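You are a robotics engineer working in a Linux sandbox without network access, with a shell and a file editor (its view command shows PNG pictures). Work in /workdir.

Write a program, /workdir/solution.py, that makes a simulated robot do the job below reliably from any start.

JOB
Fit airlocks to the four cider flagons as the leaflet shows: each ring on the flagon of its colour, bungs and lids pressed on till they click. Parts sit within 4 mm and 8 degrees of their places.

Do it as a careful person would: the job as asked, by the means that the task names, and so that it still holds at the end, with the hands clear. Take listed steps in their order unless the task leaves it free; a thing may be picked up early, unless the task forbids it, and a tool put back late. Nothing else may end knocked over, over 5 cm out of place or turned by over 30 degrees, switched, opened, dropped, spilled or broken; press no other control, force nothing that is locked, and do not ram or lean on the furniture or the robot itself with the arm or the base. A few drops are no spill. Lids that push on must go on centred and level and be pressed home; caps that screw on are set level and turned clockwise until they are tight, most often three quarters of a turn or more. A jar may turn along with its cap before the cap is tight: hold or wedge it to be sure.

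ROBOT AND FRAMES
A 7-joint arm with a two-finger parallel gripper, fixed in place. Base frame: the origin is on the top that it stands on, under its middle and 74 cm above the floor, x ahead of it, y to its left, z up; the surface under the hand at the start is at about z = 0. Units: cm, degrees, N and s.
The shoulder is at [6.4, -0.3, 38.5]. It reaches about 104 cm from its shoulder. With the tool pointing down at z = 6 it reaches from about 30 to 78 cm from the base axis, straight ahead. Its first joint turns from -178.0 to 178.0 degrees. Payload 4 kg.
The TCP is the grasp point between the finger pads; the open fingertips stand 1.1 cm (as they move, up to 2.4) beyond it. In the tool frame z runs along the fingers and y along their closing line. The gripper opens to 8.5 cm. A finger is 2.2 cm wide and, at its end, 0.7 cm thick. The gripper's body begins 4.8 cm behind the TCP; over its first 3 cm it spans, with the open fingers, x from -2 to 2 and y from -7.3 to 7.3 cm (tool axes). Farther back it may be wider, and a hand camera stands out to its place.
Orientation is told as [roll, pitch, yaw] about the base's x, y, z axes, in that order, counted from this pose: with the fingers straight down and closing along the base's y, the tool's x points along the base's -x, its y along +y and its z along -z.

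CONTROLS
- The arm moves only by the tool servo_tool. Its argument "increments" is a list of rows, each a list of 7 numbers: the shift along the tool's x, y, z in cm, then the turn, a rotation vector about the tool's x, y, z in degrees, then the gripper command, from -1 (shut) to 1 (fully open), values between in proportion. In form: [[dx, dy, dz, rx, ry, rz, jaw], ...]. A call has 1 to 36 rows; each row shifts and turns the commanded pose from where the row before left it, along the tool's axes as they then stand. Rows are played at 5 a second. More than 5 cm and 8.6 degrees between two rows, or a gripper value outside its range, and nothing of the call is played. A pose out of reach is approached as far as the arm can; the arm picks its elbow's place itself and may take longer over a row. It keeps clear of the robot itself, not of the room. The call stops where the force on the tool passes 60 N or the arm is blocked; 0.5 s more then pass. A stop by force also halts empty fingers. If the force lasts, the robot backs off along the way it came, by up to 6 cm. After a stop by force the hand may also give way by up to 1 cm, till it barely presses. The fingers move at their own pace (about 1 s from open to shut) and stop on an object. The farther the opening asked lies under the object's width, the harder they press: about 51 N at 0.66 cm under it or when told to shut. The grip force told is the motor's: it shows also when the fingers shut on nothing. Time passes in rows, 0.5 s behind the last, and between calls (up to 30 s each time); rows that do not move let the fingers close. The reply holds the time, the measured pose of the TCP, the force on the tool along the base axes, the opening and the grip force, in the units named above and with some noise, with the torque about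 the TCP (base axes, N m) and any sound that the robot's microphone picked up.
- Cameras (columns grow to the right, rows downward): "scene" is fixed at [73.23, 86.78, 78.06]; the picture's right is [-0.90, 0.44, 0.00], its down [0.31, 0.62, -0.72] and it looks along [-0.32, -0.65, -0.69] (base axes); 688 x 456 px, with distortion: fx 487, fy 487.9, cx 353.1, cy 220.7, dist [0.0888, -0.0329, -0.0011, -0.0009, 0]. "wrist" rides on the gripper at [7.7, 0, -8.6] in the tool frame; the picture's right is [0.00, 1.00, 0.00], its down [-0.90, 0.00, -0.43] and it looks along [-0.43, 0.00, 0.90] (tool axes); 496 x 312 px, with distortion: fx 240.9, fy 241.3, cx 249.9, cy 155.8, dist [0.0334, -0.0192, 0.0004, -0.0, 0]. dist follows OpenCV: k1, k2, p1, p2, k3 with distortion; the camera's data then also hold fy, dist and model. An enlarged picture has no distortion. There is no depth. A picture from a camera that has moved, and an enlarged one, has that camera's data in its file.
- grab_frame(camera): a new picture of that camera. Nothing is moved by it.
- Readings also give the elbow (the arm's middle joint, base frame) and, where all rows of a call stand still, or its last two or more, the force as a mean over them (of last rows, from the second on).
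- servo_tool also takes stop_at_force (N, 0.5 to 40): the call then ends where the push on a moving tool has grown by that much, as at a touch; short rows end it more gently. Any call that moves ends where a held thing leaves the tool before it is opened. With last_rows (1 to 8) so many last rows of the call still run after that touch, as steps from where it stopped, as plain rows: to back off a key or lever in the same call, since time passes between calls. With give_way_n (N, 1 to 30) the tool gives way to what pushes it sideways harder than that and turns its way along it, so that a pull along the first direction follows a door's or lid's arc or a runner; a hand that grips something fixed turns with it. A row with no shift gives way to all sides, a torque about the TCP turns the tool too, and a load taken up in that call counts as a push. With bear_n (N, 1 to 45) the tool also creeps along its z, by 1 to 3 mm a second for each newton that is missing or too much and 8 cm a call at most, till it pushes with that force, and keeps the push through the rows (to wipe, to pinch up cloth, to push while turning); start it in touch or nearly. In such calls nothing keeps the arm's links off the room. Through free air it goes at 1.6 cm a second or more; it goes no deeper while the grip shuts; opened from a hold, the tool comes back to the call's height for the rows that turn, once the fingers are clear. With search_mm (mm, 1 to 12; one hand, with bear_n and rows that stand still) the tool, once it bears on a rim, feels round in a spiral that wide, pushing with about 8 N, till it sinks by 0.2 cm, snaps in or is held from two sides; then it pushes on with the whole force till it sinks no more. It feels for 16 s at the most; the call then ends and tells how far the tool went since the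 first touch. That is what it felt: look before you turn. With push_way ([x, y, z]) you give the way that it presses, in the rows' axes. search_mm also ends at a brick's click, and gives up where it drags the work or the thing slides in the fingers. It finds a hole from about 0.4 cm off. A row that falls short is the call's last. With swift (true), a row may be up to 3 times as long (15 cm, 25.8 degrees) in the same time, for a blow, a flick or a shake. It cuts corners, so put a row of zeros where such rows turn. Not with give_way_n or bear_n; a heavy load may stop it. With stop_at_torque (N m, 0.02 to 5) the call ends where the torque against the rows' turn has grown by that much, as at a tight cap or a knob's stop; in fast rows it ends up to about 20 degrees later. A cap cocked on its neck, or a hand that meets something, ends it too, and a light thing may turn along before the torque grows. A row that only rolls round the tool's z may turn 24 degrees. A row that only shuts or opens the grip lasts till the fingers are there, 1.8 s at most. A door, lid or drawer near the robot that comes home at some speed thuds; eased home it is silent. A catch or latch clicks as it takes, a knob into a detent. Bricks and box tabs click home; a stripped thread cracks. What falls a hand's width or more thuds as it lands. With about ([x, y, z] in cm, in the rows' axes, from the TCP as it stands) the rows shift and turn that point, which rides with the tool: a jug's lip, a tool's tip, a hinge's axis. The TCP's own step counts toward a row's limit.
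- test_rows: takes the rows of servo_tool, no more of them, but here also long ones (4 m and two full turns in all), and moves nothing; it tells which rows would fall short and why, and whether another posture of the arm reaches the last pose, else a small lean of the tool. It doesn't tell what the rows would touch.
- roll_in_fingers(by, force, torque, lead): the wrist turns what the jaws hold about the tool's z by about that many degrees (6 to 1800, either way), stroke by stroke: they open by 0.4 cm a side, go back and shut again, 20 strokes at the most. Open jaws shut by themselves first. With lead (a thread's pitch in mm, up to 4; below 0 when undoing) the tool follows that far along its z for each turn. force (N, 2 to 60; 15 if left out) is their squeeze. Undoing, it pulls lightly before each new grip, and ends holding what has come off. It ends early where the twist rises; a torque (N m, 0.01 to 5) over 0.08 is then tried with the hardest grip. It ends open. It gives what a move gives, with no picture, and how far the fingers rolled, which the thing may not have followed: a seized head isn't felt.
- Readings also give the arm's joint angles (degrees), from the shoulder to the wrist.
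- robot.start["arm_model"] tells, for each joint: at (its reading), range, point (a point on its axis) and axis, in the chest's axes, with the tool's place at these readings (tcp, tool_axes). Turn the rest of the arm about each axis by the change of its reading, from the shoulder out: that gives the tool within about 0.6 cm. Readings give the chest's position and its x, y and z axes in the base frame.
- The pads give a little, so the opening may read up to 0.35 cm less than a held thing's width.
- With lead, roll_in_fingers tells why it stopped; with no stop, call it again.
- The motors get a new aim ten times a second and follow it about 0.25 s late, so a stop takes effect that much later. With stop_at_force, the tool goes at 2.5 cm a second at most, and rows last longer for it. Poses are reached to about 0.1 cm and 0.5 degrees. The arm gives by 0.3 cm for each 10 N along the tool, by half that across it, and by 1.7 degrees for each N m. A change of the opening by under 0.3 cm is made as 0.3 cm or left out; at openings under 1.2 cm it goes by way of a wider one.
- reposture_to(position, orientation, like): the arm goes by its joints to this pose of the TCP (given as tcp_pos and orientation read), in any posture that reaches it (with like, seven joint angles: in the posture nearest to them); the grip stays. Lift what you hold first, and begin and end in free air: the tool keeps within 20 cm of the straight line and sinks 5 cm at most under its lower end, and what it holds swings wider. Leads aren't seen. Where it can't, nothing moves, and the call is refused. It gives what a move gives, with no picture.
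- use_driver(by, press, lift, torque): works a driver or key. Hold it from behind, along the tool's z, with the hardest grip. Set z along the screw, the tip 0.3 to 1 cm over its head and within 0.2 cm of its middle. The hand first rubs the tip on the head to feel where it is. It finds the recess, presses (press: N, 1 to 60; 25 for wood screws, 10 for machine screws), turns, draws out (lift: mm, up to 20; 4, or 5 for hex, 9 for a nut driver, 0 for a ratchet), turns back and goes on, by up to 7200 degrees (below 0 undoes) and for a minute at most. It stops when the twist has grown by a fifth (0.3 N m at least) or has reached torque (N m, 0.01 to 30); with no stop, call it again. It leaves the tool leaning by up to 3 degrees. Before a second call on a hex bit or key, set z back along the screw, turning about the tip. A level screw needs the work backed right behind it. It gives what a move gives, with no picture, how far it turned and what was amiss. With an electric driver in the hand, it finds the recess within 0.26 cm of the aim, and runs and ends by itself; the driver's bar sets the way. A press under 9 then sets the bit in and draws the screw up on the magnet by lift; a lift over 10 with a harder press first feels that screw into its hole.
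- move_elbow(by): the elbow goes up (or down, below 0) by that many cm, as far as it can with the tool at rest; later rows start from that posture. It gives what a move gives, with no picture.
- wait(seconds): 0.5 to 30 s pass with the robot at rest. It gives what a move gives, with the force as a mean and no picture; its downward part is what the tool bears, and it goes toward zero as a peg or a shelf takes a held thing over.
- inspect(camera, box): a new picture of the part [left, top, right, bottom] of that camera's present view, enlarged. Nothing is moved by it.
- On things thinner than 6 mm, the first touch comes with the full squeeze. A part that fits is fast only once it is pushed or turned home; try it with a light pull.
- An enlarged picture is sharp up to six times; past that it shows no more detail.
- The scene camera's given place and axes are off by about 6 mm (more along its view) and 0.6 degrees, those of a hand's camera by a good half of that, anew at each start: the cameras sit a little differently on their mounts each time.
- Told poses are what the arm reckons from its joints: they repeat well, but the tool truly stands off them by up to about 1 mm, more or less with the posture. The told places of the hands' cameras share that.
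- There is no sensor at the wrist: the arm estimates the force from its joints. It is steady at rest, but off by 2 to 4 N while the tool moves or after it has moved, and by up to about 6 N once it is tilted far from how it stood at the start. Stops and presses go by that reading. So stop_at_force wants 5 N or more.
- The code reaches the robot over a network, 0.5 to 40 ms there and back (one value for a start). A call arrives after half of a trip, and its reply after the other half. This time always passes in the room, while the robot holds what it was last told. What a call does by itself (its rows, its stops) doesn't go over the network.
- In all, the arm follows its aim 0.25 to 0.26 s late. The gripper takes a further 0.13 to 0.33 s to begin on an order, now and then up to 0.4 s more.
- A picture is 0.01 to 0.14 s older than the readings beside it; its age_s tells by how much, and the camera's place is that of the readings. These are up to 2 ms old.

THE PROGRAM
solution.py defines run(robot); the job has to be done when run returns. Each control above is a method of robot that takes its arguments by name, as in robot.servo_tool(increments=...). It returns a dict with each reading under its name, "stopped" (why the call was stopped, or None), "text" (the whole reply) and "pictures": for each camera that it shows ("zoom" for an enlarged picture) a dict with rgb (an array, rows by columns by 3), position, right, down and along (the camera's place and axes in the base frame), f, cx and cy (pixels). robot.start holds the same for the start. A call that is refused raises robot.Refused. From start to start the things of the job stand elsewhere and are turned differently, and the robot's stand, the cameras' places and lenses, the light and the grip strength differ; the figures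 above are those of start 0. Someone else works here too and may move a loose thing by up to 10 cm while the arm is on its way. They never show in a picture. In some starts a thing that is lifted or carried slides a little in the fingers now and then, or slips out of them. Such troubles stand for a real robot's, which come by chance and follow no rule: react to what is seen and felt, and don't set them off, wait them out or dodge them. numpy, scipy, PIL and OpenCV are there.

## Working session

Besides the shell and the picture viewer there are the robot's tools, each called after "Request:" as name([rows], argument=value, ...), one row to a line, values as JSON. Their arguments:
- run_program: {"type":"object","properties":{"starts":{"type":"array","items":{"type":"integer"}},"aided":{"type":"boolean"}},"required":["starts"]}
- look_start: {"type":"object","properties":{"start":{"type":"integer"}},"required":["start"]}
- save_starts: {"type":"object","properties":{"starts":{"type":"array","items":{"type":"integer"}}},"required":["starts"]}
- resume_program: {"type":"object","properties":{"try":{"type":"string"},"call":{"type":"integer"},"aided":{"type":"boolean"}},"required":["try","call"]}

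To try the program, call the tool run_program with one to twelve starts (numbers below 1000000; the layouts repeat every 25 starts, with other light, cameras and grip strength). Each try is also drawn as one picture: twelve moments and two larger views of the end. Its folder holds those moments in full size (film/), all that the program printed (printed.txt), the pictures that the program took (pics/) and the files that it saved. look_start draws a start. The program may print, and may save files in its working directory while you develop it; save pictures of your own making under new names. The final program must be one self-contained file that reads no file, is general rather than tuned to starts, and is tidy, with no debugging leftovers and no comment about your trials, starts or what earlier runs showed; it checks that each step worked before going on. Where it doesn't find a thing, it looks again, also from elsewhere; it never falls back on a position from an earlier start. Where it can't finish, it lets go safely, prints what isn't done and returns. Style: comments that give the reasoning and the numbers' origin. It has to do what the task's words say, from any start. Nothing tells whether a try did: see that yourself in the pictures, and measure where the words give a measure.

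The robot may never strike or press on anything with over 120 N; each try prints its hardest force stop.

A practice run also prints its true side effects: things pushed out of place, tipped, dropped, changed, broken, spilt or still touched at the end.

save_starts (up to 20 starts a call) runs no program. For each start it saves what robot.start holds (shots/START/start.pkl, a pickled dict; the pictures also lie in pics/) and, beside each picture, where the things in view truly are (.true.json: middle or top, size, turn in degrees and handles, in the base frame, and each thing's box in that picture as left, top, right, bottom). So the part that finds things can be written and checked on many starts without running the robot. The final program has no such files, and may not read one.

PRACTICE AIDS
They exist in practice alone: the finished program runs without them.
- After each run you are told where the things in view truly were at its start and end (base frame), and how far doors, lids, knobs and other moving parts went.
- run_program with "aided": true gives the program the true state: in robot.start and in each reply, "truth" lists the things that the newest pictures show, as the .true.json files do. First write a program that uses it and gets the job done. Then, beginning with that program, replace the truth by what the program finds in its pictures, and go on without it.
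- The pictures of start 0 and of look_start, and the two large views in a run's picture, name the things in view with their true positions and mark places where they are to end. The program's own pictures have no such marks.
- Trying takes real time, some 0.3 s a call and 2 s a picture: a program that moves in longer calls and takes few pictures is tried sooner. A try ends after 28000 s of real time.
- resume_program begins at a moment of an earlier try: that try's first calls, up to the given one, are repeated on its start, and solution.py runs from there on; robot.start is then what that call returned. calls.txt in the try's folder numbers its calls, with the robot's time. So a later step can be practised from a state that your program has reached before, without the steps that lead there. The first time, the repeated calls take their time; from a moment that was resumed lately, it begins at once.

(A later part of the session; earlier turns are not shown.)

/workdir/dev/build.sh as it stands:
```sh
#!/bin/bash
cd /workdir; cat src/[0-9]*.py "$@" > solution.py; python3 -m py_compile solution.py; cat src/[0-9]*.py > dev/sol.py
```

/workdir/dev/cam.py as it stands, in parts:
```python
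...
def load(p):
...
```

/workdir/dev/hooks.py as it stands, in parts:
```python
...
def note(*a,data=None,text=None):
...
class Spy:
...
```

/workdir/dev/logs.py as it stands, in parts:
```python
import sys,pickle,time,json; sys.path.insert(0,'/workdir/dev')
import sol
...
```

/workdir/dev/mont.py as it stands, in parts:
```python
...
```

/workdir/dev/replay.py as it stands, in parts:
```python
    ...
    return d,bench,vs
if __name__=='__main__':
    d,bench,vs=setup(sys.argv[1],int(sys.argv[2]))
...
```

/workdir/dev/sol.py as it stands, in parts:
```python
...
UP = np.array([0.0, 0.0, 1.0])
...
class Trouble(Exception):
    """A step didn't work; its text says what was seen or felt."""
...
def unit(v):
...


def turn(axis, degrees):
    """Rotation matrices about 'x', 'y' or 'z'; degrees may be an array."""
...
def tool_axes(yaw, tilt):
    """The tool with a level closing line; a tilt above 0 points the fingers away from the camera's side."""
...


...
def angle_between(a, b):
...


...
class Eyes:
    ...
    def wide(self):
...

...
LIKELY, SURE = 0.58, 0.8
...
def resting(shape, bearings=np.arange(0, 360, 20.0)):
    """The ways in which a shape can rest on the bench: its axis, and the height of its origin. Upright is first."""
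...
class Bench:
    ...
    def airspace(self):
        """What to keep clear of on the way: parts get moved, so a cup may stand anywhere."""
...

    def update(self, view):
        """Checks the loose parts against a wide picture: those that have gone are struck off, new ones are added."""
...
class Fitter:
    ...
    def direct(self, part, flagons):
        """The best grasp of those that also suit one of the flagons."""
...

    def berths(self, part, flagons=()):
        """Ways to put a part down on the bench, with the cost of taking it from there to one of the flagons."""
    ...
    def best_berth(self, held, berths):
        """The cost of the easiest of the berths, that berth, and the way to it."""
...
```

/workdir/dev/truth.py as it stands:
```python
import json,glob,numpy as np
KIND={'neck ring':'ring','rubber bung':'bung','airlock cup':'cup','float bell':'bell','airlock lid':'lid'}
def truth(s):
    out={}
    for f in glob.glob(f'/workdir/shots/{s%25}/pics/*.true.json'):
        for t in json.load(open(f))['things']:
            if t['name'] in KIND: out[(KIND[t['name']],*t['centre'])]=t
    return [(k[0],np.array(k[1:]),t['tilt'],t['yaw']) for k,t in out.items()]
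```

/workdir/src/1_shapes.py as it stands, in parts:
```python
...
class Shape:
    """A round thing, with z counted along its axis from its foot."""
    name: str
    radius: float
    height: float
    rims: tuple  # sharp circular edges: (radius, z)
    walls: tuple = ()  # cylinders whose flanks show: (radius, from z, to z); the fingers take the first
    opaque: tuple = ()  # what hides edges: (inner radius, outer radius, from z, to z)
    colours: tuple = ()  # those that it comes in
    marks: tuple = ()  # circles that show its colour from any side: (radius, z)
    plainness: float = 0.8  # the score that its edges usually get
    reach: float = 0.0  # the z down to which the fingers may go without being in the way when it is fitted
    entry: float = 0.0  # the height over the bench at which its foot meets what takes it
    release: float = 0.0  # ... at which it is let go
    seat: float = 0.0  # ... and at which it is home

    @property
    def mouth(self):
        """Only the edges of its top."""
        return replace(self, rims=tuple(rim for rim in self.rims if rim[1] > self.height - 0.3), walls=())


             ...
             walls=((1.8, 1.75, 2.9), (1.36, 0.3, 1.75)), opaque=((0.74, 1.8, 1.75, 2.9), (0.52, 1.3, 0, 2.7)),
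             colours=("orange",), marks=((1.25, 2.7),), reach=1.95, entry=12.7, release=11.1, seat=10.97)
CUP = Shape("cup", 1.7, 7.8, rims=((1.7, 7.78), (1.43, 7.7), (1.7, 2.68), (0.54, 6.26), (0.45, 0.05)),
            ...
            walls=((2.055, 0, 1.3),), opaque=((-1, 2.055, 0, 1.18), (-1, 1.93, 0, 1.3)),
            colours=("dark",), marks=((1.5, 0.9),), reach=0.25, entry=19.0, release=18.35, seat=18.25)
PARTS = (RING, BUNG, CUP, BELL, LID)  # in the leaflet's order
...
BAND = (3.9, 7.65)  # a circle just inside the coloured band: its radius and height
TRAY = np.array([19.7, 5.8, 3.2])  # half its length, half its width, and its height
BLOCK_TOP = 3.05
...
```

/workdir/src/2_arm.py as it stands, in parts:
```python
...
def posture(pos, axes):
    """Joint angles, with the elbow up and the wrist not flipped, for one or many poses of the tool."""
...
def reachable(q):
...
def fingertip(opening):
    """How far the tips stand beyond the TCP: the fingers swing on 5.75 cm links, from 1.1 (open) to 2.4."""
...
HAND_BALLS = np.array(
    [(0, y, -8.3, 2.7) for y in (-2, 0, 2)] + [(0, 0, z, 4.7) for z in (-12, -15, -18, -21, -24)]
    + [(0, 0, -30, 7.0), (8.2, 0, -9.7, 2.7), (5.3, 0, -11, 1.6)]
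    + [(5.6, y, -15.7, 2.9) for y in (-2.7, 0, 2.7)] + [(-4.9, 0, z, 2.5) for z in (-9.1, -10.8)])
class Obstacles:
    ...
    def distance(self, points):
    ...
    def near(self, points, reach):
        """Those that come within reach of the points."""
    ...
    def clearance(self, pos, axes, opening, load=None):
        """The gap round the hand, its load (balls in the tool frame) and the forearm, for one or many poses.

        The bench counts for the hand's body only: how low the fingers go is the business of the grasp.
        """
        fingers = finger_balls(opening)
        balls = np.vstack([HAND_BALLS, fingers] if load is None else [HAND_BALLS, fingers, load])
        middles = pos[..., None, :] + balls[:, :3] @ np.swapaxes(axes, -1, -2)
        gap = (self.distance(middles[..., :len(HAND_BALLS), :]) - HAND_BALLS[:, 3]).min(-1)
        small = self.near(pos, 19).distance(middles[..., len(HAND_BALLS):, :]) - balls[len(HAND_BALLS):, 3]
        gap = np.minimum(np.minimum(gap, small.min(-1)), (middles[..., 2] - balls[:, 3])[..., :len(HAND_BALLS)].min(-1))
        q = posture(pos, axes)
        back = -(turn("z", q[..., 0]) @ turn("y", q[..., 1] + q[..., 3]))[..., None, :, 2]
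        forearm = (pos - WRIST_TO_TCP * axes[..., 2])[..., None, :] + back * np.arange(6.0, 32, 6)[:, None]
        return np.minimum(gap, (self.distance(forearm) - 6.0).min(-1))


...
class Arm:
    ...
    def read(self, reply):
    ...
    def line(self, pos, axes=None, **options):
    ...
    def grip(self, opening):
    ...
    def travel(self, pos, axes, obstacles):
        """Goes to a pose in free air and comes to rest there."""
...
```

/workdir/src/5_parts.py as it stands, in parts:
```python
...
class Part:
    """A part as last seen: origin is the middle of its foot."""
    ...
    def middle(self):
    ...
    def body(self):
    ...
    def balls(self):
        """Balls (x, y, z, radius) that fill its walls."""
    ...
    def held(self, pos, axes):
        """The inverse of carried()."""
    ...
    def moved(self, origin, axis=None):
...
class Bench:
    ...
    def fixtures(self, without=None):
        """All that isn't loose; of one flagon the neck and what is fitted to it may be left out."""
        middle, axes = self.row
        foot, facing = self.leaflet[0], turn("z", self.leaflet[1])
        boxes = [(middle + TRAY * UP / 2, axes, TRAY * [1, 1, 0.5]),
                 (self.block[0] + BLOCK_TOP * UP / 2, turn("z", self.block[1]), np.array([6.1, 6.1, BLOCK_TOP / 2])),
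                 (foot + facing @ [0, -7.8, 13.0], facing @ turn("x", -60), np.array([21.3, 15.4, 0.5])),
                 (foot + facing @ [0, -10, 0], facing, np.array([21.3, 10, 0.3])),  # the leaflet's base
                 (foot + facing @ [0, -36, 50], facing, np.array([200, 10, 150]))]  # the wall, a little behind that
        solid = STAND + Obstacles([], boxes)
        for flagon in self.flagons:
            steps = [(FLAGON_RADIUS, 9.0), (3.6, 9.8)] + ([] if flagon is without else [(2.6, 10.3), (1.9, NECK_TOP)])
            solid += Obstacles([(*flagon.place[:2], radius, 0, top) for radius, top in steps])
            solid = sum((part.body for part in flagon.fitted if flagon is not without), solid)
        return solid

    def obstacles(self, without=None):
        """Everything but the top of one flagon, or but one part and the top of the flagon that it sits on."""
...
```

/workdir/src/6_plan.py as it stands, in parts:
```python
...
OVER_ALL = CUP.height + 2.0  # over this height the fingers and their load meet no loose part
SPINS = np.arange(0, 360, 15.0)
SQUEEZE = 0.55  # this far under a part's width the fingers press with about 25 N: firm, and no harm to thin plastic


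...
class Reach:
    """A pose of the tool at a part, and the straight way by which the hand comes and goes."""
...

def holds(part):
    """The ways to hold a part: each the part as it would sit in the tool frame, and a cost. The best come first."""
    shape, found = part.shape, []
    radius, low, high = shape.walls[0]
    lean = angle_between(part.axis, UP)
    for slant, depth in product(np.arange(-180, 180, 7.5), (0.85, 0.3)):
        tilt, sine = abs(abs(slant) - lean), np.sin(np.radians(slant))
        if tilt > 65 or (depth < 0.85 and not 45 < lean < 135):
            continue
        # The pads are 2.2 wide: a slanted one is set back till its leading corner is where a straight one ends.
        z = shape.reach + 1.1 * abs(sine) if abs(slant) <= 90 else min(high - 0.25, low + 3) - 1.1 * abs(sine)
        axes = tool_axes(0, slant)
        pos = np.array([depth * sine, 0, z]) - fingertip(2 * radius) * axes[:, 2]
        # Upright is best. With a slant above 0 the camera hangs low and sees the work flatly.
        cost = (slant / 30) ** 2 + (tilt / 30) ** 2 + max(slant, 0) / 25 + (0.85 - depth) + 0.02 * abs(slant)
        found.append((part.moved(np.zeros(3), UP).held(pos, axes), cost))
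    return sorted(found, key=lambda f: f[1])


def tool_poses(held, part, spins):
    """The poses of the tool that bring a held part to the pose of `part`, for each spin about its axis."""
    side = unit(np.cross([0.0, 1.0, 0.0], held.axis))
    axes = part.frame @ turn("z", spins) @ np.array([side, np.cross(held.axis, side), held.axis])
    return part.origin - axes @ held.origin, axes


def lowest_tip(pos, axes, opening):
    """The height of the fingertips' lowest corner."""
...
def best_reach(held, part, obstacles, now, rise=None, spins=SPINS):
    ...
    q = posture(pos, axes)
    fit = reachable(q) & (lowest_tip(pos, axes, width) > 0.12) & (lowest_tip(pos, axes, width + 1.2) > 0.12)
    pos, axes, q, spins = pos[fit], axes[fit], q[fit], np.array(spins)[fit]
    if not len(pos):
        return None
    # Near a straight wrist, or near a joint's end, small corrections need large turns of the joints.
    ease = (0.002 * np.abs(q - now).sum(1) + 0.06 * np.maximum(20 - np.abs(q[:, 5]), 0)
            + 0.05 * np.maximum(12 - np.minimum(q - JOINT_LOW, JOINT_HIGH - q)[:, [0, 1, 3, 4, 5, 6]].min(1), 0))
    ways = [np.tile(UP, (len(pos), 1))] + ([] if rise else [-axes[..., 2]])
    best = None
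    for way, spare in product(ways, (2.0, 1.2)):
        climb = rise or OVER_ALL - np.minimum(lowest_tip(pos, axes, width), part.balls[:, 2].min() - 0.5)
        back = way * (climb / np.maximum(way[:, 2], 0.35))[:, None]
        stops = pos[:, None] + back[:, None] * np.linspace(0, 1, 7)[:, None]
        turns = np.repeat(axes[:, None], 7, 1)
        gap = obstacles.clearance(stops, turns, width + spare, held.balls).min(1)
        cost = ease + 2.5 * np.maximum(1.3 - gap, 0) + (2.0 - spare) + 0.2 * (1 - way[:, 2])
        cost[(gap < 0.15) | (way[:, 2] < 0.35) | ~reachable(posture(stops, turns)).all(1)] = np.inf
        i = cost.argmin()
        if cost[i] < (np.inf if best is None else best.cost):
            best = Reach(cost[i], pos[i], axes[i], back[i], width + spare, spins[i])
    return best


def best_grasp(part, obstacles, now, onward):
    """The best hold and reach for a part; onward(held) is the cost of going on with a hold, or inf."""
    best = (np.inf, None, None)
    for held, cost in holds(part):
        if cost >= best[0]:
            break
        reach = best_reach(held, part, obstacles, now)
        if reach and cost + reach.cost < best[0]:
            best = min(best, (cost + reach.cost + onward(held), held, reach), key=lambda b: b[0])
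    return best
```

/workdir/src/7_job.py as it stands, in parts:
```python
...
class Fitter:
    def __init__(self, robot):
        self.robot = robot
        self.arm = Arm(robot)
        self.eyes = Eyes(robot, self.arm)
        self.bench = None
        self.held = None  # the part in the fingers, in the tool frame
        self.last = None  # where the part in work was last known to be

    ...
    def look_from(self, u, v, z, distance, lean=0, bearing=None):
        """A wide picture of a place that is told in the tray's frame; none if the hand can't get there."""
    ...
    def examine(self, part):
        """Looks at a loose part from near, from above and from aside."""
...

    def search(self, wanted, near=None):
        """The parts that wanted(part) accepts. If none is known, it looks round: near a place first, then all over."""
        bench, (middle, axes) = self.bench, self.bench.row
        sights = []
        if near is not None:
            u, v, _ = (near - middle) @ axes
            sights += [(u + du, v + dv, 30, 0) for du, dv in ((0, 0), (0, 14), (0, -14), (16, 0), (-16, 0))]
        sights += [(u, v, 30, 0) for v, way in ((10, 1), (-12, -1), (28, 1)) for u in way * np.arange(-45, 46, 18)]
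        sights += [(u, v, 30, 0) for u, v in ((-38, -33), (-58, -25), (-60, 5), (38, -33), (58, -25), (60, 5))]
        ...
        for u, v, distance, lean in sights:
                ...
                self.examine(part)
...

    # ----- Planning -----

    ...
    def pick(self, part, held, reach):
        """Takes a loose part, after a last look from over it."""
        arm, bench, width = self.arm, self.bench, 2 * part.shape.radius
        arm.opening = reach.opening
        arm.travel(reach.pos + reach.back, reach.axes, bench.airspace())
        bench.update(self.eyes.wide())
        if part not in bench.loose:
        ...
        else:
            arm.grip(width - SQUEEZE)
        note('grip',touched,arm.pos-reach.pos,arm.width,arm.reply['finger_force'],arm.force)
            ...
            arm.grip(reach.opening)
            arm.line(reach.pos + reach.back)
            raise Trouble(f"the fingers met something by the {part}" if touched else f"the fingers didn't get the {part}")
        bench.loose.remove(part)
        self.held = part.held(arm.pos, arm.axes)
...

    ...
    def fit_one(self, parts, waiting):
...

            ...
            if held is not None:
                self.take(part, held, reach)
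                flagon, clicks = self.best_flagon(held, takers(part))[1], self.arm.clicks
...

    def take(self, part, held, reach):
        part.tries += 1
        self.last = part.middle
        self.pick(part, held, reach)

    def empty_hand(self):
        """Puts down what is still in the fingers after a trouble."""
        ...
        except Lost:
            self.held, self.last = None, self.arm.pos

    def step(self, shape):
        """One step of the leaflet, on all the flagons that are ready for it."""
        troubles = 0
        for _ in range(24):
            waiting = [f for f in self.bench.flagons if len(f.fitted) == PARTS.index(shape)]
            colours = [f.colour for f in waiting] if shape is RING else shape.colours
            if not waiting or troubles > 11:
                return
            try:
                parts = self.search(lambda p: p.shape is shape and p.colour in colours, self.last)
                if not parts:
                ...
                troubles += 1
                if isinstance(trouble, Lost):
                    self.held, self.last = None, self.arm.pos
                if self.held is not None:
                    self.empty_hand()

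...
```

View /tmp/m.png

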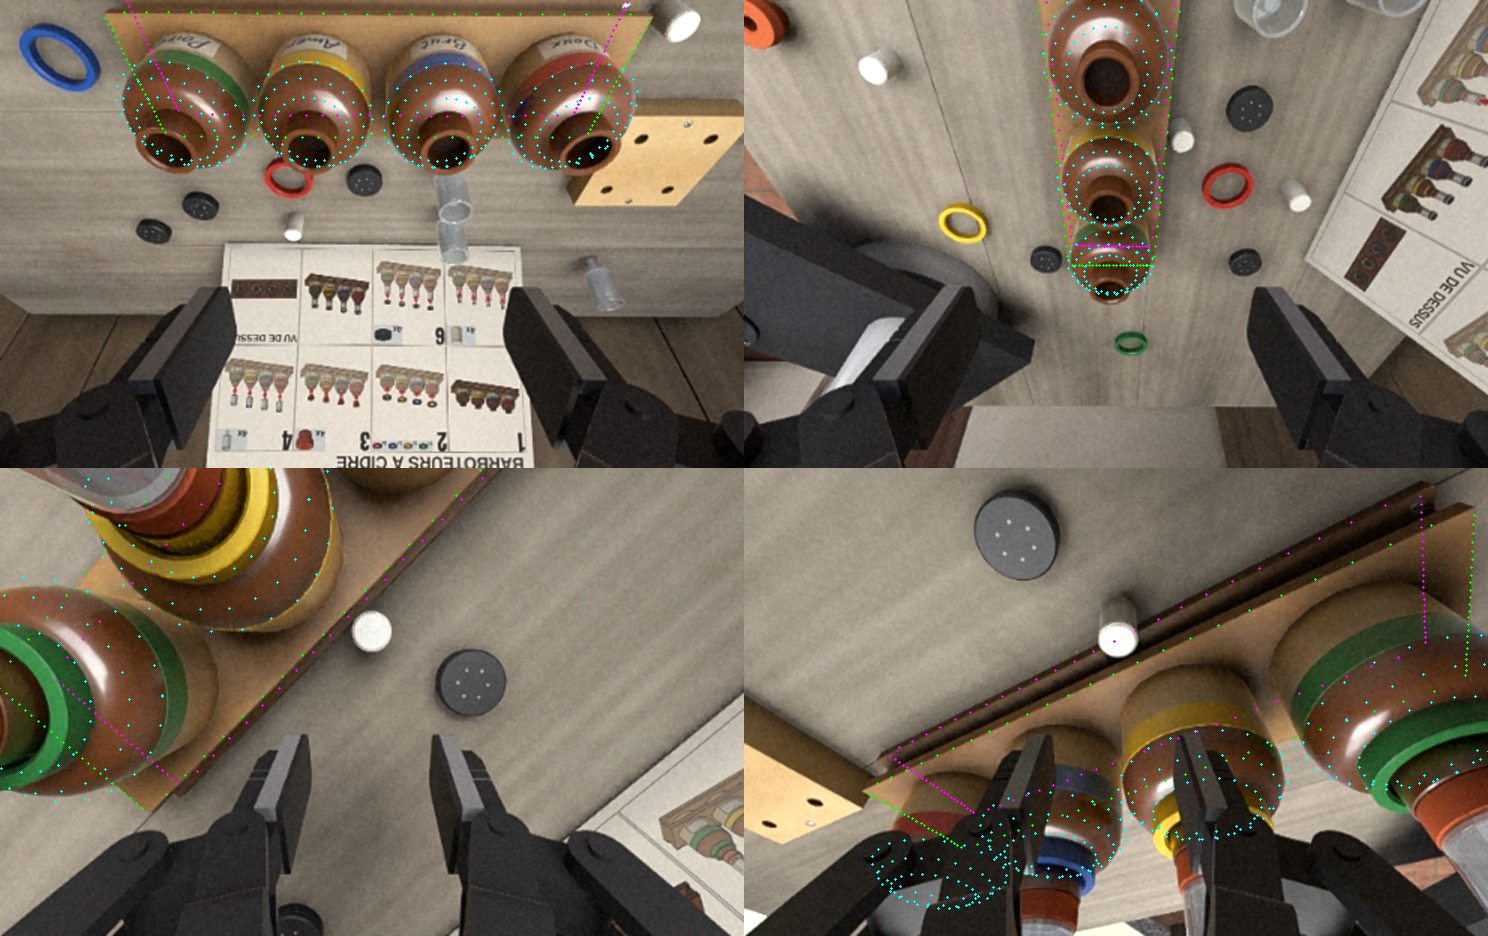

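```bash
cd /workdir && python3 - <<'E'
p='src/1_shapes.py'; s=open(p).read()
s=s.replace("TRAY = np.array([19.7, 5.8, 3.2])  # half its length, half its width, and its height",
"TRAY = np.array([19.7, 5.25, 3.65])  # half its length, half its width, and its height\nTRAY_FOOT = np.array([19.7, 5.6, 1.1])")
s=s.replace("entry=19.0, release=18.35, seat=18.25)","entry=19.0, release=18.4, seat=18.25)")
open(p,'w').write(s)
p='src/5_parts.py'; s=open(p).read()
s=s.replace("""        boxes = [(middle + TRAY * UP / 2, axes, TRAY * [1, 1, 0.5]),
""","""        boxes = [*((middle + tray * UP / 2, axes, tray * [1, 1, 0.5]) for tray in (TRAY, TRAY_FOOT)),
""")
open(p,'w').write(s)

p='src/6_plan.py'; s=open(p).read()
a=s.index("def holds("); b=s.index("def tool_poses(")
s=s[:a]+'''def holds(part):
    """The ways to hold a part: each the part as it would sit in the tool frame, and a cost. The best come first."""
    shape, found = part.shape, []
    radius, low, high = shape.walls[0]
    lean = angle_between(part.axis, UP)
    for slant, aside in product(np.arange(-180, 180, 7.5), (0, -0.5, 0.5)):
        tilt, sine = abs(abs(slant) - lean), np.sin(np.radians(slant))
        if tilt > 65 or aside * sine > 0.01:
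            continue
        # The pads are 2.2 wide: a slanted one is set back till its leading corner is where a straight one ends,
        # and reaches 0.85 past the part's axis. Where room is short, they may hold it up to 0.5 off their middle.
        z = shape.reach + 1.1 * abs(sine) if abs(slant) <= 90 else min(high - 0.25, low + 3) - 1.1 * abs(sine)
        axes = tool_axes(0, slant)
        pos = np.array([0.85 * sine + aside, 0, z]) - fingertip(2 * radius) * axes[:, 2]
        # Upright is best. With a slant above 0 the camera hangs low and sees the work flatly.
        cost = (slant / 30) ** 2 + (tilt / 30) ** 2 + max(slant, 0) / 25 + 0.02 * abs(slant) + 3 * abs(aside)
        found.append((part.moved(np.zeros(3), UP).held(pos, axes), cost))
    return sorted(found, key=lambda f: f[1])


'''+s[b:]
a=s.index("    ways = [np.tile(UP"); b=s.index("def best_grasp(")
s=s[:a]+'''    ways = [np.tile(UP, (len(pos), 1))] + ([] if rise else [-axes[..., 2]])
    best = None
    for way in ways:
        climb = rise or OVER_ALL - np.minimum(lowest_tip(pos, axes, width), part.balls[:, 2].min() - 0.5)
        back = way * (climb / np.maximum(way[:, 2], 0.35))[:, None]
        shifts = back[:, None] * np.linspace(0, 1, 8)[:, None] ** 1.5
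        stops, turns = pos[:, None] + shifts, np.repeat(axes[:, None], 8, 1)
        # A part may stand as close to other things as it likes, so long as it doesn't get closer on its way.
        room = obstacles.near(part.middle, 20).distance(part.balls[:, :3] + shifts[:, :, None]).min(-1) - 0.5
        usable = ((room > np.minimum(room[:, :1] - 0.15, 0.4)).all(1) & (room[:, 0] > -0.4) & (way[:, 2] > 0.35)
                  & reachable(posture(stops, turns)).all(1))
        for spare in (2.0, 1.3, 0.8):
            least = ease + 1.5 * (2.0 - spare) + 0.2 * (1 - way[:, 2])
            left = np.flatnonzero(usable & (least < (best.cost if best else np.inf)))
            if len(left):
                gap = obstacles.clearance(stops[left], turns[left], width + spare).min(1)
                cost = np.where(gap > 0.1, least[left] + 2.5 * np.maximum(1.3 - gap, 0) + 12 * np.maximum(0.5 - gap, 0), np.inf)
                if cost.min() < (best.cost if best else np.inf):
                    i = left[cost.argmin()]
                    best = Reach(cost.min(), pos[i], axes[i], back[i], width + spare, spins[i])
    return best


'''+s[b:]
s=s.replace("SPINS = np.arange(0, 360, 15.0)","SPINS = np.arange(0, 360, 7.5)")
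open(p,'w').write(s)
p='src/2_arm.py'; s=open(p).read()
s=s.replace("""        gap = (self.distance(middles[..., :len(HAND_BALLS), :]) - HAND_BALLS[:, 3]).min(-1)
        small = self.near(pos, 19).distance(middles[..., len(HAND_BALLS):, :]) - balls[len(HAND_BALLS):, 3]
        gap = np.minimum(np.minimum(gap, small.min(-1)), (middles[..., 2] - balls[:, 3])[..., :len(HAND_BALLS)].min(-1))
""","""        body, count = middles[..., :len(HAND_BALLS), :], len(HAND_BALLS)
        gap = (np.minimum(self.distance(body), body[..., 2]) - HAND_BALLS[:, 3]).min(-1)
        small = self.near(pos, 17).distance(middles[..., count:, :]) - balls[count:, 3]
        gap = np.minimum(gap, small.min(-1))
""")
open(p,'w').write(s)
E
dev/build.sh dev/hooks.py
cat > dev/t_plan.py <<'E'
import sys; sys.path.insert(0,'/workdir/dev')
from logs import *
import types
SH={p.name:p for p in PARTS}
def make(s):
    bench,parts=pickle.load(open(f'dev/bench{s}.pkl','rb'))
    f=Fitter.__new__(Fitter); f.bench=bench; f.arm=types.SimpleNamespace(pos=np.array([45.,10,30]),axes=tool_axes(180,0))
    P=[]
    for n,c,t in parts:
        sh=SH[n]; a=UP if t<5 else turn('z',50)[:,0]
        P.append(Part(sh,'red',c-a*sh.height/2 if t>5 else c*[1,1,0],a))
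    return f,P
def stage(f,sh,P):
    k=PARTS.index(sh)
    for fl in f.bench.flagons: fl.fitted=[Part(x,'',fl.place+x.seat*UP,UP) for x in PARTS[:k+1]]
    f.bench.loose=[p for p in P if PARTS.index(p.shape)>=k]
def plan(f,p,fl):
    keep=fl.fitted; fl.fitted=keep[:-1]
    c,h,r=f.direct(p,[fl]); tag='direct'
    if h is None:
        c,h,r=best_grasp(p,f.bench.obstacles(p),f.now,lambda h:0); tag='detour' if h else 'NONE'
    fl.fitted=keep
    return tag,c,h,r
if __name__=='__main__':
  rng=np.random.default_rng(int(sys.argv[1]))
  for s in map(int,sys.argv[2:]):
    f,P=make(s); out=[]; t=time.time()
    for p in P:
        stage(f,p.shape,P); tag,c,h,r=plan(f,p,f.bench.flagons[rng.integers(4)])
        if c>9 or tag!='direct': out.append(f'{p.shape.name}{p.middle[:2].round()} {tag} {c:.0f}')
    print(s,round((time.time()-t)/len(P),2),out)
    mid,ax=f.bench.row; out=[]
    for k in range(25):
        sh=PARTS[k%5]; g=rng.uniform(0.1,2); u=rng.uniform(-20,20); v=rng.choice([-1,1])*(5.6+sh.radius+g)
        p=Part(sh,'red',mid+ax@[u,v,0],UP)
        stage(f,sh,[q for q in P if np.linalg.norm((q.middle-p.middle)[:2])>q.shape.radius+sh.radius+2.5]+[p])
        if f.bench.fixtures().distance(p.middle)<sh.radius: continue
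        tag,c,h,r=plan(f,p,f.bench.flagons[rng.integers(4)])
        if tag!='direct': out.append(f'{sh.name} g{g:.1f} u{u:.0f} v{v:.0f} {tag}')
    print('   near tray',out)
E
(python3 dev/t_plan.py 0 0 1 2 > /tmp/a.txt 2>&1 & python3 dev/t_plan.py 1 4 5 7 > /tmp/b.txt 2>&1; wait); cat /tmp/a.txt /tmp/b.txt
```

```text
0 0.24 ['cup[75. 43.] detour 15']
   near tray []
1 0.19 ['cup[71. 13.] direct 10']
   near tray []
2 0.27 []
   near tray []
4 0.18 []
   near tray []
5 0.43 ['cup[76. 26.] direct 13', 'lid[20. -8.] direct 12']
   near tray []
7 0.22 ['cup[35. -7.] direct 12']
   near tray []
```

```bash
cd /workdir && cat > dev/t_plan2.py <<'E'
import sys; sys.path.insert(0,'/workdir/dev')
from t_plan import *
import collections
rng=np.random.default_rng(int(sys.argv[1])); C=collections.Counter(); T=[]
for s in map(int,sys.argv[2:]):
    f,P=make(s); mid,ax=f.bench.row; n=0
    while n<36:
        sh=PARTS[rng.integers(5)]; u,v=rng.uniform(-46,46),rng.uniform(-30,30); c=mid+ax@[u,v,0]
        poses=list(resting(sh,[rng.uniform(0,360)])); a,h=poses[rng.integers(len(poses))] if rng.random()<.6 else poses[0]
        p=Part(sh,'red',c+h*UP-a*[1,1,0]*sh.height/2,a)
        stage(f,sh,[q for q in P if q.body.distance(p.balls[:,:3]).min()>2.5]+[p])
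        if not 15<np.hypot(*c[:2])<97 or f.bench.fixtures().distance(p.balls[:,:3]).min()<.8 or f.bench.fixtures().distance(c+np.arange(3,30)[:,None]*UP).min()<-.5: continue
        n+=1; t=time.time(); fl=f.bench.flagons[rng.integers(4)]
        tag,cost,h,r=plan(f,p,fl)
        if tag=='detour':
            fl.fitted=fl.fitted[:-1]; b=f.berths(p,[fl])
            cost,h,r=best_grasp(p,f.bench.obstacles(p),f.now,lambda h:f.best_berth(h,b)[0])
            if h is None: tag='NOBERTH'
        T.append(time.time()-t); C[(round(a[2]),tag)]+=1
        if tag.isupper(): print(s,sh.name,'az',round(a[2]),'xy',c[:2].round(),'r',np.hypot(*c[:2]).round(),'uv',round(u),round(v),tag,'fix',f.bench.fixtures().distance(p.middle).round(1))
print(sorted(C.items()),np.percentile(T,[50,90,100]))
E
(python3 dev/t_plan2.py 0 0 1 2 > /tmp/a.txt 2>&1 & python3 dev/t_plan2.py 1 4 5 7 > /tmp/b.txt 2>&1; wait); cat /tmp/a.txt /tmp/b.txt
```

```text
[((-1, 'detour'), 23), ((0, 'detour'), 2), ((0, 'direct'), 17), ((1, 'direct'), 66)] [ 0.159  6.    13.79 ]
7 bung az 0 xy [44. 17.] r 47.0 uv 7 -8 NONE fix 2.2
[((-1, 'detour'), 17), ((0, 'NONE'), 1), ((0, 'detour'), 1), ((0, 'direct'), 14), ((1, 'direct'), 75)] [ 0.148  6.575 10.545]
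```

```bash
cd /workdir && cat > dev/t_acc.py <<'E'
import sys,glob,re; sys.path.insert(0,'/workdir/dev')
from logs import *
from truth import KIND
import collections
np.set_printoptions(precision=2)
SH={p.name:p for p in PARTS}; R=collections.defaultdict(list)
for f in sorted(glob.glob(f'runs/{sys.argv[1]}_start*/log.pkl')):
    d=pickle.load(open(f,'rb')); T=dict(d['truth']); s=f.split('/')[1][9:]
    lines={(int(m[1]),m[2]):l for l in open(f.replace('log.pkl','dev.txt')) for m in [re.match(r'\[\d+\|(\d+)\] (\w+)',l)] if m}
    for tag,i,(prior,seen) in d['data']:
        if seen[0]=='neck' or not T.get(i): continue
        sh=SH[seen[0]]; m=seen[2]+seen[3]*sh.height/2; m0=prior[2]+prior[3]*sh.height/2
        ts=[x for x in T[i] if KIND[x['name']]==sh.name]
        if not ts: continue
        x=min(ts,key=lambda x:np.linalg.norm(m-x['centre'])); ax=d['log'][i-1][3]
        side=unit(np.cross(ax[:,1],UP)); B=np.c_[side,np.cross(UP,side),UP]
        e=(m-x['centre'])@B
        if np.linalg.norm(e)>3: continue
        R[(tag,sh.name)].append(e)
        tilt=angle_between(seen[3],UP)
        if np.linalg.norm(e)>float(sys.argv[2]) or abs(tilt-x['tilt'])>3: print(s,i,tag,sh.name,e,'tilt',round(tilt,1),x['tilt'],'slant',round(angle_between(ax[:,2],-UP)),lines[(i,tag)][-12:].strip())
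for k in sorted(R): print(k,len(R[k]),np.mean(R[k],0),np.std(R[k],0))
E
python3 dev/t_acc.py 010 0.3; grep -h " held " runs/010_start*/dev.txt | awk '{n=$3; if(n!="bung"&&n!="cup"&&n!="bell"&&n!="lid")n="ring"; print n,$(NF-1)}' | sort -k1,1 -k2n | awk '{a[$1]=a[$1]" "$2; c[$1]++} END{for(k in a) print k,c[k],substr(a[k],1,50)}'; grep -h " press " runs/010_start*/dev.txt | awk '{print $3,$(NF-4),$(NF-3),$(NF-1)}' | tr '\n' ';'
```

```text
('fitted', 'bell') 23 [0.04 0.01 0.02] [0.11 0.1  0.05]
('fitted', 'bung') 28 [0.01 0.03 0.1 ] [0.11 0.1  0.05]
('fitted', 'cup') 24 [0.06 0.   0.04] [0.08 0.09 0.05]
('fitted', 'lid') 22 [ 0.12 -0.02 -0.06] [0.1  0.08 0.04]
('fitted', 'ring') 24 [-0.    0.03  0.1 ] [0.09 0.09 0.05]
('held', 'bell') 23 [ 0.08 -0.    0.04] [0.08 0.1  0.06]
('held', 'bung') 20 [0.05 0.04 0.1 ] [0.12 0.1  0.08]
('held', 'cup') 37 [0.04 0.01 0.09] [0.09 0.1  0.04]
('held', 'lid') 12 [ 0.1  -0.03  0.05] [0.09 0.07 0.03]
('held', 'ring') 24 [-0.01  0.03  0.12] [0.08 0.09 0.05]
('target', 'bung') 12 [0.05 0.01 0.03] [0.09 0.1  0.01]
('target', 'cup') 48 [ 0.07 -0.02  0.01] [0.07 0.08 0.02]
bung 35  0.68 0.72 0.72 0.73 0.74 0.75 0.76 0.78 0.79 0.8 
bell 23  0.77 0.81 0.83 0.83 0.83 0.85 0.86 0.86 0.87 0.87
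lid 25  0.81 0.82 0.84 0.84 0.85 0.85 0.86 0.86 0.87 0.87
ring 46  measured measured measured measured measured meas
cup 37  0.73 0.75 0.75 0.76 0.77 0.77 0.79 0.8 0.81 0.81 
0 36.1 1 13.78;0 39.4 1 13.77;0 20.6 1 13.8;0 43.0 1 13.78;0 27.1 1 19.48;0 21.7 1 19.47;0 27.4 1 19.47;0 27.9 1 19.49;0 22.3 1 13.77;0 30.9 1 13.79;0 33.6 1 13.79;0 33.9 1 13.78;0 29.6 1 19.49;0 16.5 1 19.49;0 25.0 1 19.47;0 25.4 1 19.47;0 29.7 1 13.8;0 27.1 1 13.79;0 19.5 1 13.73;0 38.2 1 13.77;0 25.7 1 19.51;0 23.4 1 19.5;0 24.3 1 19.5;0 29.3 1 19.47;0 20.3 1 13.79;0 24.9 1 13.8;0 30.2 1 13.76;0 31.0 1 13.78;0 17.0 1 19.5;0 13.9 1 19.48;0 21.0 1 19.49;0 25.4 1 19.5;0 24.7 1 13.84;0 36.0 1 13.82;0 42.4 1 13.81;0 43.4 1 13.81;0 26.9 1 19.53;0 18.1 1 19.55;0 24.0 1 19.5;0 40.8 1 13.78;0 34.8 1 13.81;0 25.9 1 13.81;0 27.3 1 13.79;0 28.2 1 19.5;0 22.0 1 19.49;0 21.8 1 19.51;0 25.4 1 19.51;
```

```bash
cd /workdir && python3 - <<'E'
import pickle,glob,numpy as np,sys
sys.path.insert(0,'dev')
from sol import *
np.set_printoptions(precision=2,suppress=True)
for f in sorted(glob.glob('runs/010_start*/log.pkl')):
    d=pickle.load(open(f,'rb'))
    for tag,i,(a,b) in d['data']:
        if tag=='held':
            t,p,pos,ax,w=d['log'][i-1]; sh={p.name:p for p in PARTS}[a[0]]
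            o=(b[2]-pos)@ax; x=b[3]@ax; dm=o+x*sh.height/2-a[2]-a[3]*sh.height/2
            if np.linalg.norm(dm)>.35 or angle_between(x,a[3])>2.5: print(f[9:15],i,a[0],dm,round(angle_between(x,a[3]),1),'prev',d['log'][i-2][0],'slant',round(angle_between(a[3],-UP)))
E
grep -h " down " runs/010_start*/dev.txt | wc -l; grep -h " fitted " runs/010_start*/dev.txt | awk '{print $NF}' | sort -n | head -12 | tr '\n' ' '; echo; grep -h " target " runs/010_start*/dev.txt | awk '{print $NF}' | sort -n | head -12 | tr '\n' ' '; echo; grep -h " hover " runs/010_start*/dev.txt | sed -E 's/.*hover ([a-z]+) .*\] ([0-9.]+) \[.*/\2\1/' | sort -n | head -12 | tr '\n' ' '; echo; grep -h " grip " runs/010_start*/dev.txt | sed -E 's/.*\] ([0-9.]+) ([0-9.]+) \[.*/\1:\2/' | sort -n | tr '\n' ' '; grep -E "\] (held|down|feel|fitted) " runs/010_start5/dev.txt | sed -n 13,26p | cut -c1-170
```

```text
start4 41 bung [ 0.15  0.11 -0.05] 3.7 prev look_at_flagon slant 30
start5 46 bung [-0.14  0.02 -0.07] 6.9 prev see_held slant 1
start5 55 bung [ 0.19  0.01 -0.4 ] 15.9 prev see_held slant 7
start7 45 bung [ 0.24 -0.04 -0.25] 0.9 prev look_at_flagon slant 0
start7 134 lid [ 0.07 -0.   -0.02] 10.4 prev look_at_flagon slant 0
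123
0.76 0.77 0.79 0.79 0.8 0.8 0.81 0.81 0.82 0.82 0.82 0.82 
0.76 0.79 0.79 0.81 0.81 0.82 0.82 0.83 0.83 0.83 0.85 0.85 
0.65cup 0.65cup 0.68cup 0.71cup 0.71cup 0.72cup 0.73cup 0.74cup 0.74cup 0.79lid 0.8cup 0.8green 
1.58:0.1 2.07:21.2 2.07:25.6 2.07:31.9 2.07:32.0 2.07:32.5 2.08:24.9 2.08:27.4 2.08:27.4 2.08:29.0 2.08:29.2 2.08:29.3 2.08:29.6 2.09:20.7 2.09:21.3 2.11:32.3 2.11:32.4 2.11:32.5 2.12:19.8 2.12:21.4 2.13:25.9 2.13:28.9 2.13:29.3 2.13:29.4 3.13:0.0 3.24:13.5 3.27:19.6 3.27:22.0 3.27:27.0 3.28:12.1 3.28:13.2 3.28:29.4 3.28:30.6 3.31:10.2 3.31:12.1 3.31:13.6 3.31:16.1 3.31:16.9 3.31:20.7 3.31:24.6 3.32:14.2 3.32:28.8 3.33:11.0 3.33:11.7 3.33:12.1 3.33:12.2 3.33:12.5 3.33:19.2 3.33:20.4 3.33:21.2 3.33:21.9 3.33:9.2 3.35:10.8 3.35:14.0 3.35:14.3 3.35:15.1 3.35:19.5 3.35:24.3 3.35:24.4 3.35:24.7 3.35:28.3 3.35:29.0 3.35:31.5 3.35:34.0 3.36:14.0 3.36:23.7 3.36:25.2 3.37:12.8 3.37:27.9 3.38:11.7 3.38:12.1 3.38:12.7 3.38:20.5 3.38:21.1 3.4:29.1 3.4:29.2 3.4:32.3 3.59:0.1 4.03:20.7 4.03:26.7 4.03:27.3 4.04:24.6 4.04:25.0 4.05:20.9 4.05:21.8 4.05:22.1 4.05:29.3 4.06:34.2 4.06:34.4 4.07:16.8 4.07:20.5 4.07:20.7 4.07:21.2 4.08:24.1 4.08:24.5 4.08:29.2 4.08:29.8 4.08:31.8 4.09:27.6 4.09:27.7 4.1:31.4 4.1:34.0 5.24:17.3 5.24:19.3 5.24:19.9 5.25:17.6 5.26:21.0 5.26:29.0 5.28:19.6 5.28:19.9 5.28:21.3 5.29:23.9 5.31:27.2 5.32:24.0 5.32:24.1 5.33:16.9 5.34:32.5 5.34:34.4 5.35:27.1 5.35:27.5 5.36:18.5 5.36:20.6 5.37:20.7 5.38:31.4 5.4:20.8 5.4:22.7 5.4:23.4 [305|39] held bung [ 0.08  0.01 -0.18] 0.6 0.84 3.33
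[310|39] down stopped in row 15: the force on the tool changed by as much as was ask [0.01 0.01 0.1 ] [ 0.4 -0.3  1.2] 3.48 0
[314|40] fitted bung [0.02 0.05 0.18] [-0.01 -0.    1.  ] 0.94
[334|41] fitted bung [0.01 0.   0.02] [ 0. -0.  1.] 0.97
[362|45] held bung [ 0.17 -0.06 -0.22] 1.26 0.79 3.27
[367|45] down stopped in row 8: the force on the tool changed by as much as was aske [0.1  0.02 1.11] [ 2.2 -0.4  1.4] 3.27 1
[370|45] feel [0.3  0.02 0.45] [ 0.5 -0.3 -0.1] ['the tool went since the first touch: [0.16, 0.01, -0.63]', 'stopped in row 2: it sank and bears again, or is held from t
[370|46] held bung [-0.32  0.02 -0.08] 6.88 0.94 3.48
[375|47] fitted bung [0.03 0.02 0.66] [ 0.09 -0.01  1.  ] 0.95
[378|48] fitted bung [0.03 0.02 0.66] [ 0.09 -0.01  1.  ] 0.95
[386|49] fitted bung [0.03 0.02 0.66] [ 0.09 -0.01  1.  ] 0.95
[415|50] fitted bung [-0.03  0.01  0.03] [ 0. -0.  1.] 0.95
[443|54] held bung [-0.14 -0.05  0.02] 0.71 0.84 3.36
[449|54] down stopped in row 11: the force on the tool changed by as much as was ask [-0.1   0.04  0.88] [ 0.6 -0.1 -0.5] 3.36 2
```

```bash
cd /workdir && python3 - <<'E'
p='src/7_job.py'; s=open(p).read()
a=s.index("    def search("); b=s.index("    # ----- Planning")
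s=s[:a]+'''    def search(self, wanted, count):
        """The parts that wanted(part) accepts.

        If fewer than count are known, it looks round where one went missing; if none is known then, all over.
        """
        bench, (middle, axes) = self.bench, self.bench.row
        sights = []
        if self.missed is not None:
            u, v, _ = (self.missed - middle) @ axes
            sights = [(u + du, v + dv, 30, 0, count) for du, dv in ((0, 0), (0, 14), (0, -14), (16, 0), (-16, 0))]
        sights += [(u, v, 30, 0, 1) for v, way in ((10, 1), (-12, -1), (28, 1)) for u in way * np.arange(-45, 46, 18)]
        sights += [(u, v, 30, 0, 1) for u, v in ((-38, -33), (-58, -25), (-60, 5), (38, -33), (58, -25), (60, 5))]
        # The robot's plate overhangs the bench; what lies under its edge shows only to a slanted sight.
        sights += [(*((np.array([x, y, 0]) - middle) @ axes)[:2], 28, 45, 1) for x, y in ((14, -12), (15, 3), (14, 18), (3, -18))]
        sights += [(u, v, 30, 40, 1) for v, way in ((8, 1), (-8, -1)) for u in way * np.arange(-45, 46, 18)]
        for u, v, distance, lean, enough in sights:
            for part in [p for p in bench.loose if wanted(p) and p.detail < 9 and (p.score < LIKELY + 0.1 or not p.upright)]:
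                self.examine(part)
            if sum(map(wanted, bench.loose)) >= enough:
                break
            note('search',u,v)
            for view in self.look_from(u, v, 0, distance, lean):
                bench.update(view)
        self.missed = None
        return list(filter(wanted, bench.loose))

'''+s[b:]
s=s.replace("self.last = None  # where the part in work was last known to be","self.missed = None  # where the hand was when a part went missing")
s=s.replace("""            arm.line(reach.pos + reach.back)
            raise Trouble(f"the fingers met""","""            arm.line(reach.pos + reach.back)
            bench.update(self.eyes.wide())
            raise Trouble(f"the fingers met""")
s=s.replace("""    def take(self, part, held, reach):
        part.tries += 1
        self.last = part.middle
        self.pick(part, held, reach)

""","").replace("self.take(part","self.pick(part")
s=s.replace("""        arm.opening = reach.opening
        arm.travel(reach.pos + reach.back, reach.axes, bench.airspace())
        bench.update""","""        part.tries += 1
        arm.opening = reach.opening
        arm.travel(reach.pos + reach.back, reach.axes, bench.airspace())
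        bench.update""")
s=s.replace("self.held, self.last = None, self.arm.pos\n\n","self.held, self.missed = None, self.arm.pos\n\n")
s=s.replace("p.colour in colours, self.last)","p.colour in colours, len(waiting))")
s=s.replace("""                if isinstance(trouble, Lost):
                    self.held, self.last = None, self.arm.pos
""","""                self.missed = self.arm.pos
                if isinstance(trouble, Lost):
                    self.held = None
""")
s=s.replace("arm.grip(width - SQUEEZE)","arm.grip(width - part.shape.squeeze)")
s=s.replace("for _ in range(24):","for _ in range(40):").replace("troubles > 11","troubles > 15")
open(p,'w').write(s)
p='src/6_plan.py'; s=open(p).read()
s=s.replace("SQUEEZE = 0.55  # this far under a part's width the fingers press with about 25 N: firm, and no harm to thin plastic\n","")
open(p,'w').write(s)
p='src/1_shapes.py'; s=open(p).read()
s=s.replace("""    entry: float""","""    squeeze: float = 0.55  # this far under its width the fingers press with 25 N: firm, and no harm to thin plastic
    entry: float""")
s=s.replace("reach=1.95, entry","reach=1.95, squeeze=0.8, entry")
open(p,'w').write(s)
E
cat > dev/drop.py <<'E'

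RNG=np.random.default_rng(int(time.time()*1e3)%2**31); CD=[None]; PDROP=0.4
_pick=Fitter.pick
def _p(self,part,held,reach):
    CD[0]=int(RNG.integers(3,34)) if RNG.random()<PDROP*(1 if part.upright and part.tries==0 else .3) else None
    return _pick(self,part,held,reach)
Fitter.pick=_p
def _servo(s,increments,**k):
    arm=FIT[0].arm
    if arm.load is None or k or CD[0] is None:
        if k and arm.load is not None: CD[0]=None
        return s.r.servo_tool(increments=increments,**k)
    if CD[0]>=len(increments):
        CD[0]-=len(increments); return s.r.servo_tool(increments=increments)
    n=CD[0]; CD[0]=None; jaw=increments[0][6]; name=str(FIT[0].held); kind=FIT[0].held.shape.name
    rows=(increments[:n]+[r[:6]+[min(1,jaw+.3)] for r in (increments[n:]+[[0]*7]*3)[:3]])[-36:] if n<33 else increments[:33]+[[0]*6+[min(1,jaw+.3)]]*3
    s.r.servo_tool(increments=rows)
    o=dict(s.r.servo_tool(increments=[[0]*6+[jaw]]*12)); o['stopped']='dropped by test'
    tr=s.r.grab_frame(camera='scene').get('truth') or []
    known=[p.middle for p in FIT[0].bench.loose]+[p.middle for f in FIT[0].bench.flagons for p in f.fitted]
    mid,ax=FIT[0].bench.row
    note('DROP',name,'from',((np.array(o['tcp_pos'])-mid)@ax).round().tolist(),[(x['name'].split()[-1],((x['centre']-mid)@ax).round(1).tolist(),x['tilt']) for x in tr if min(np.linalg.norm(x['centre']-m) for m in known)>1.0])
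    return o
Spy.servo_tool=_servo
E
dev/build.sh dev/hooks.py dev/drop.py
```

```text
(no output)
```

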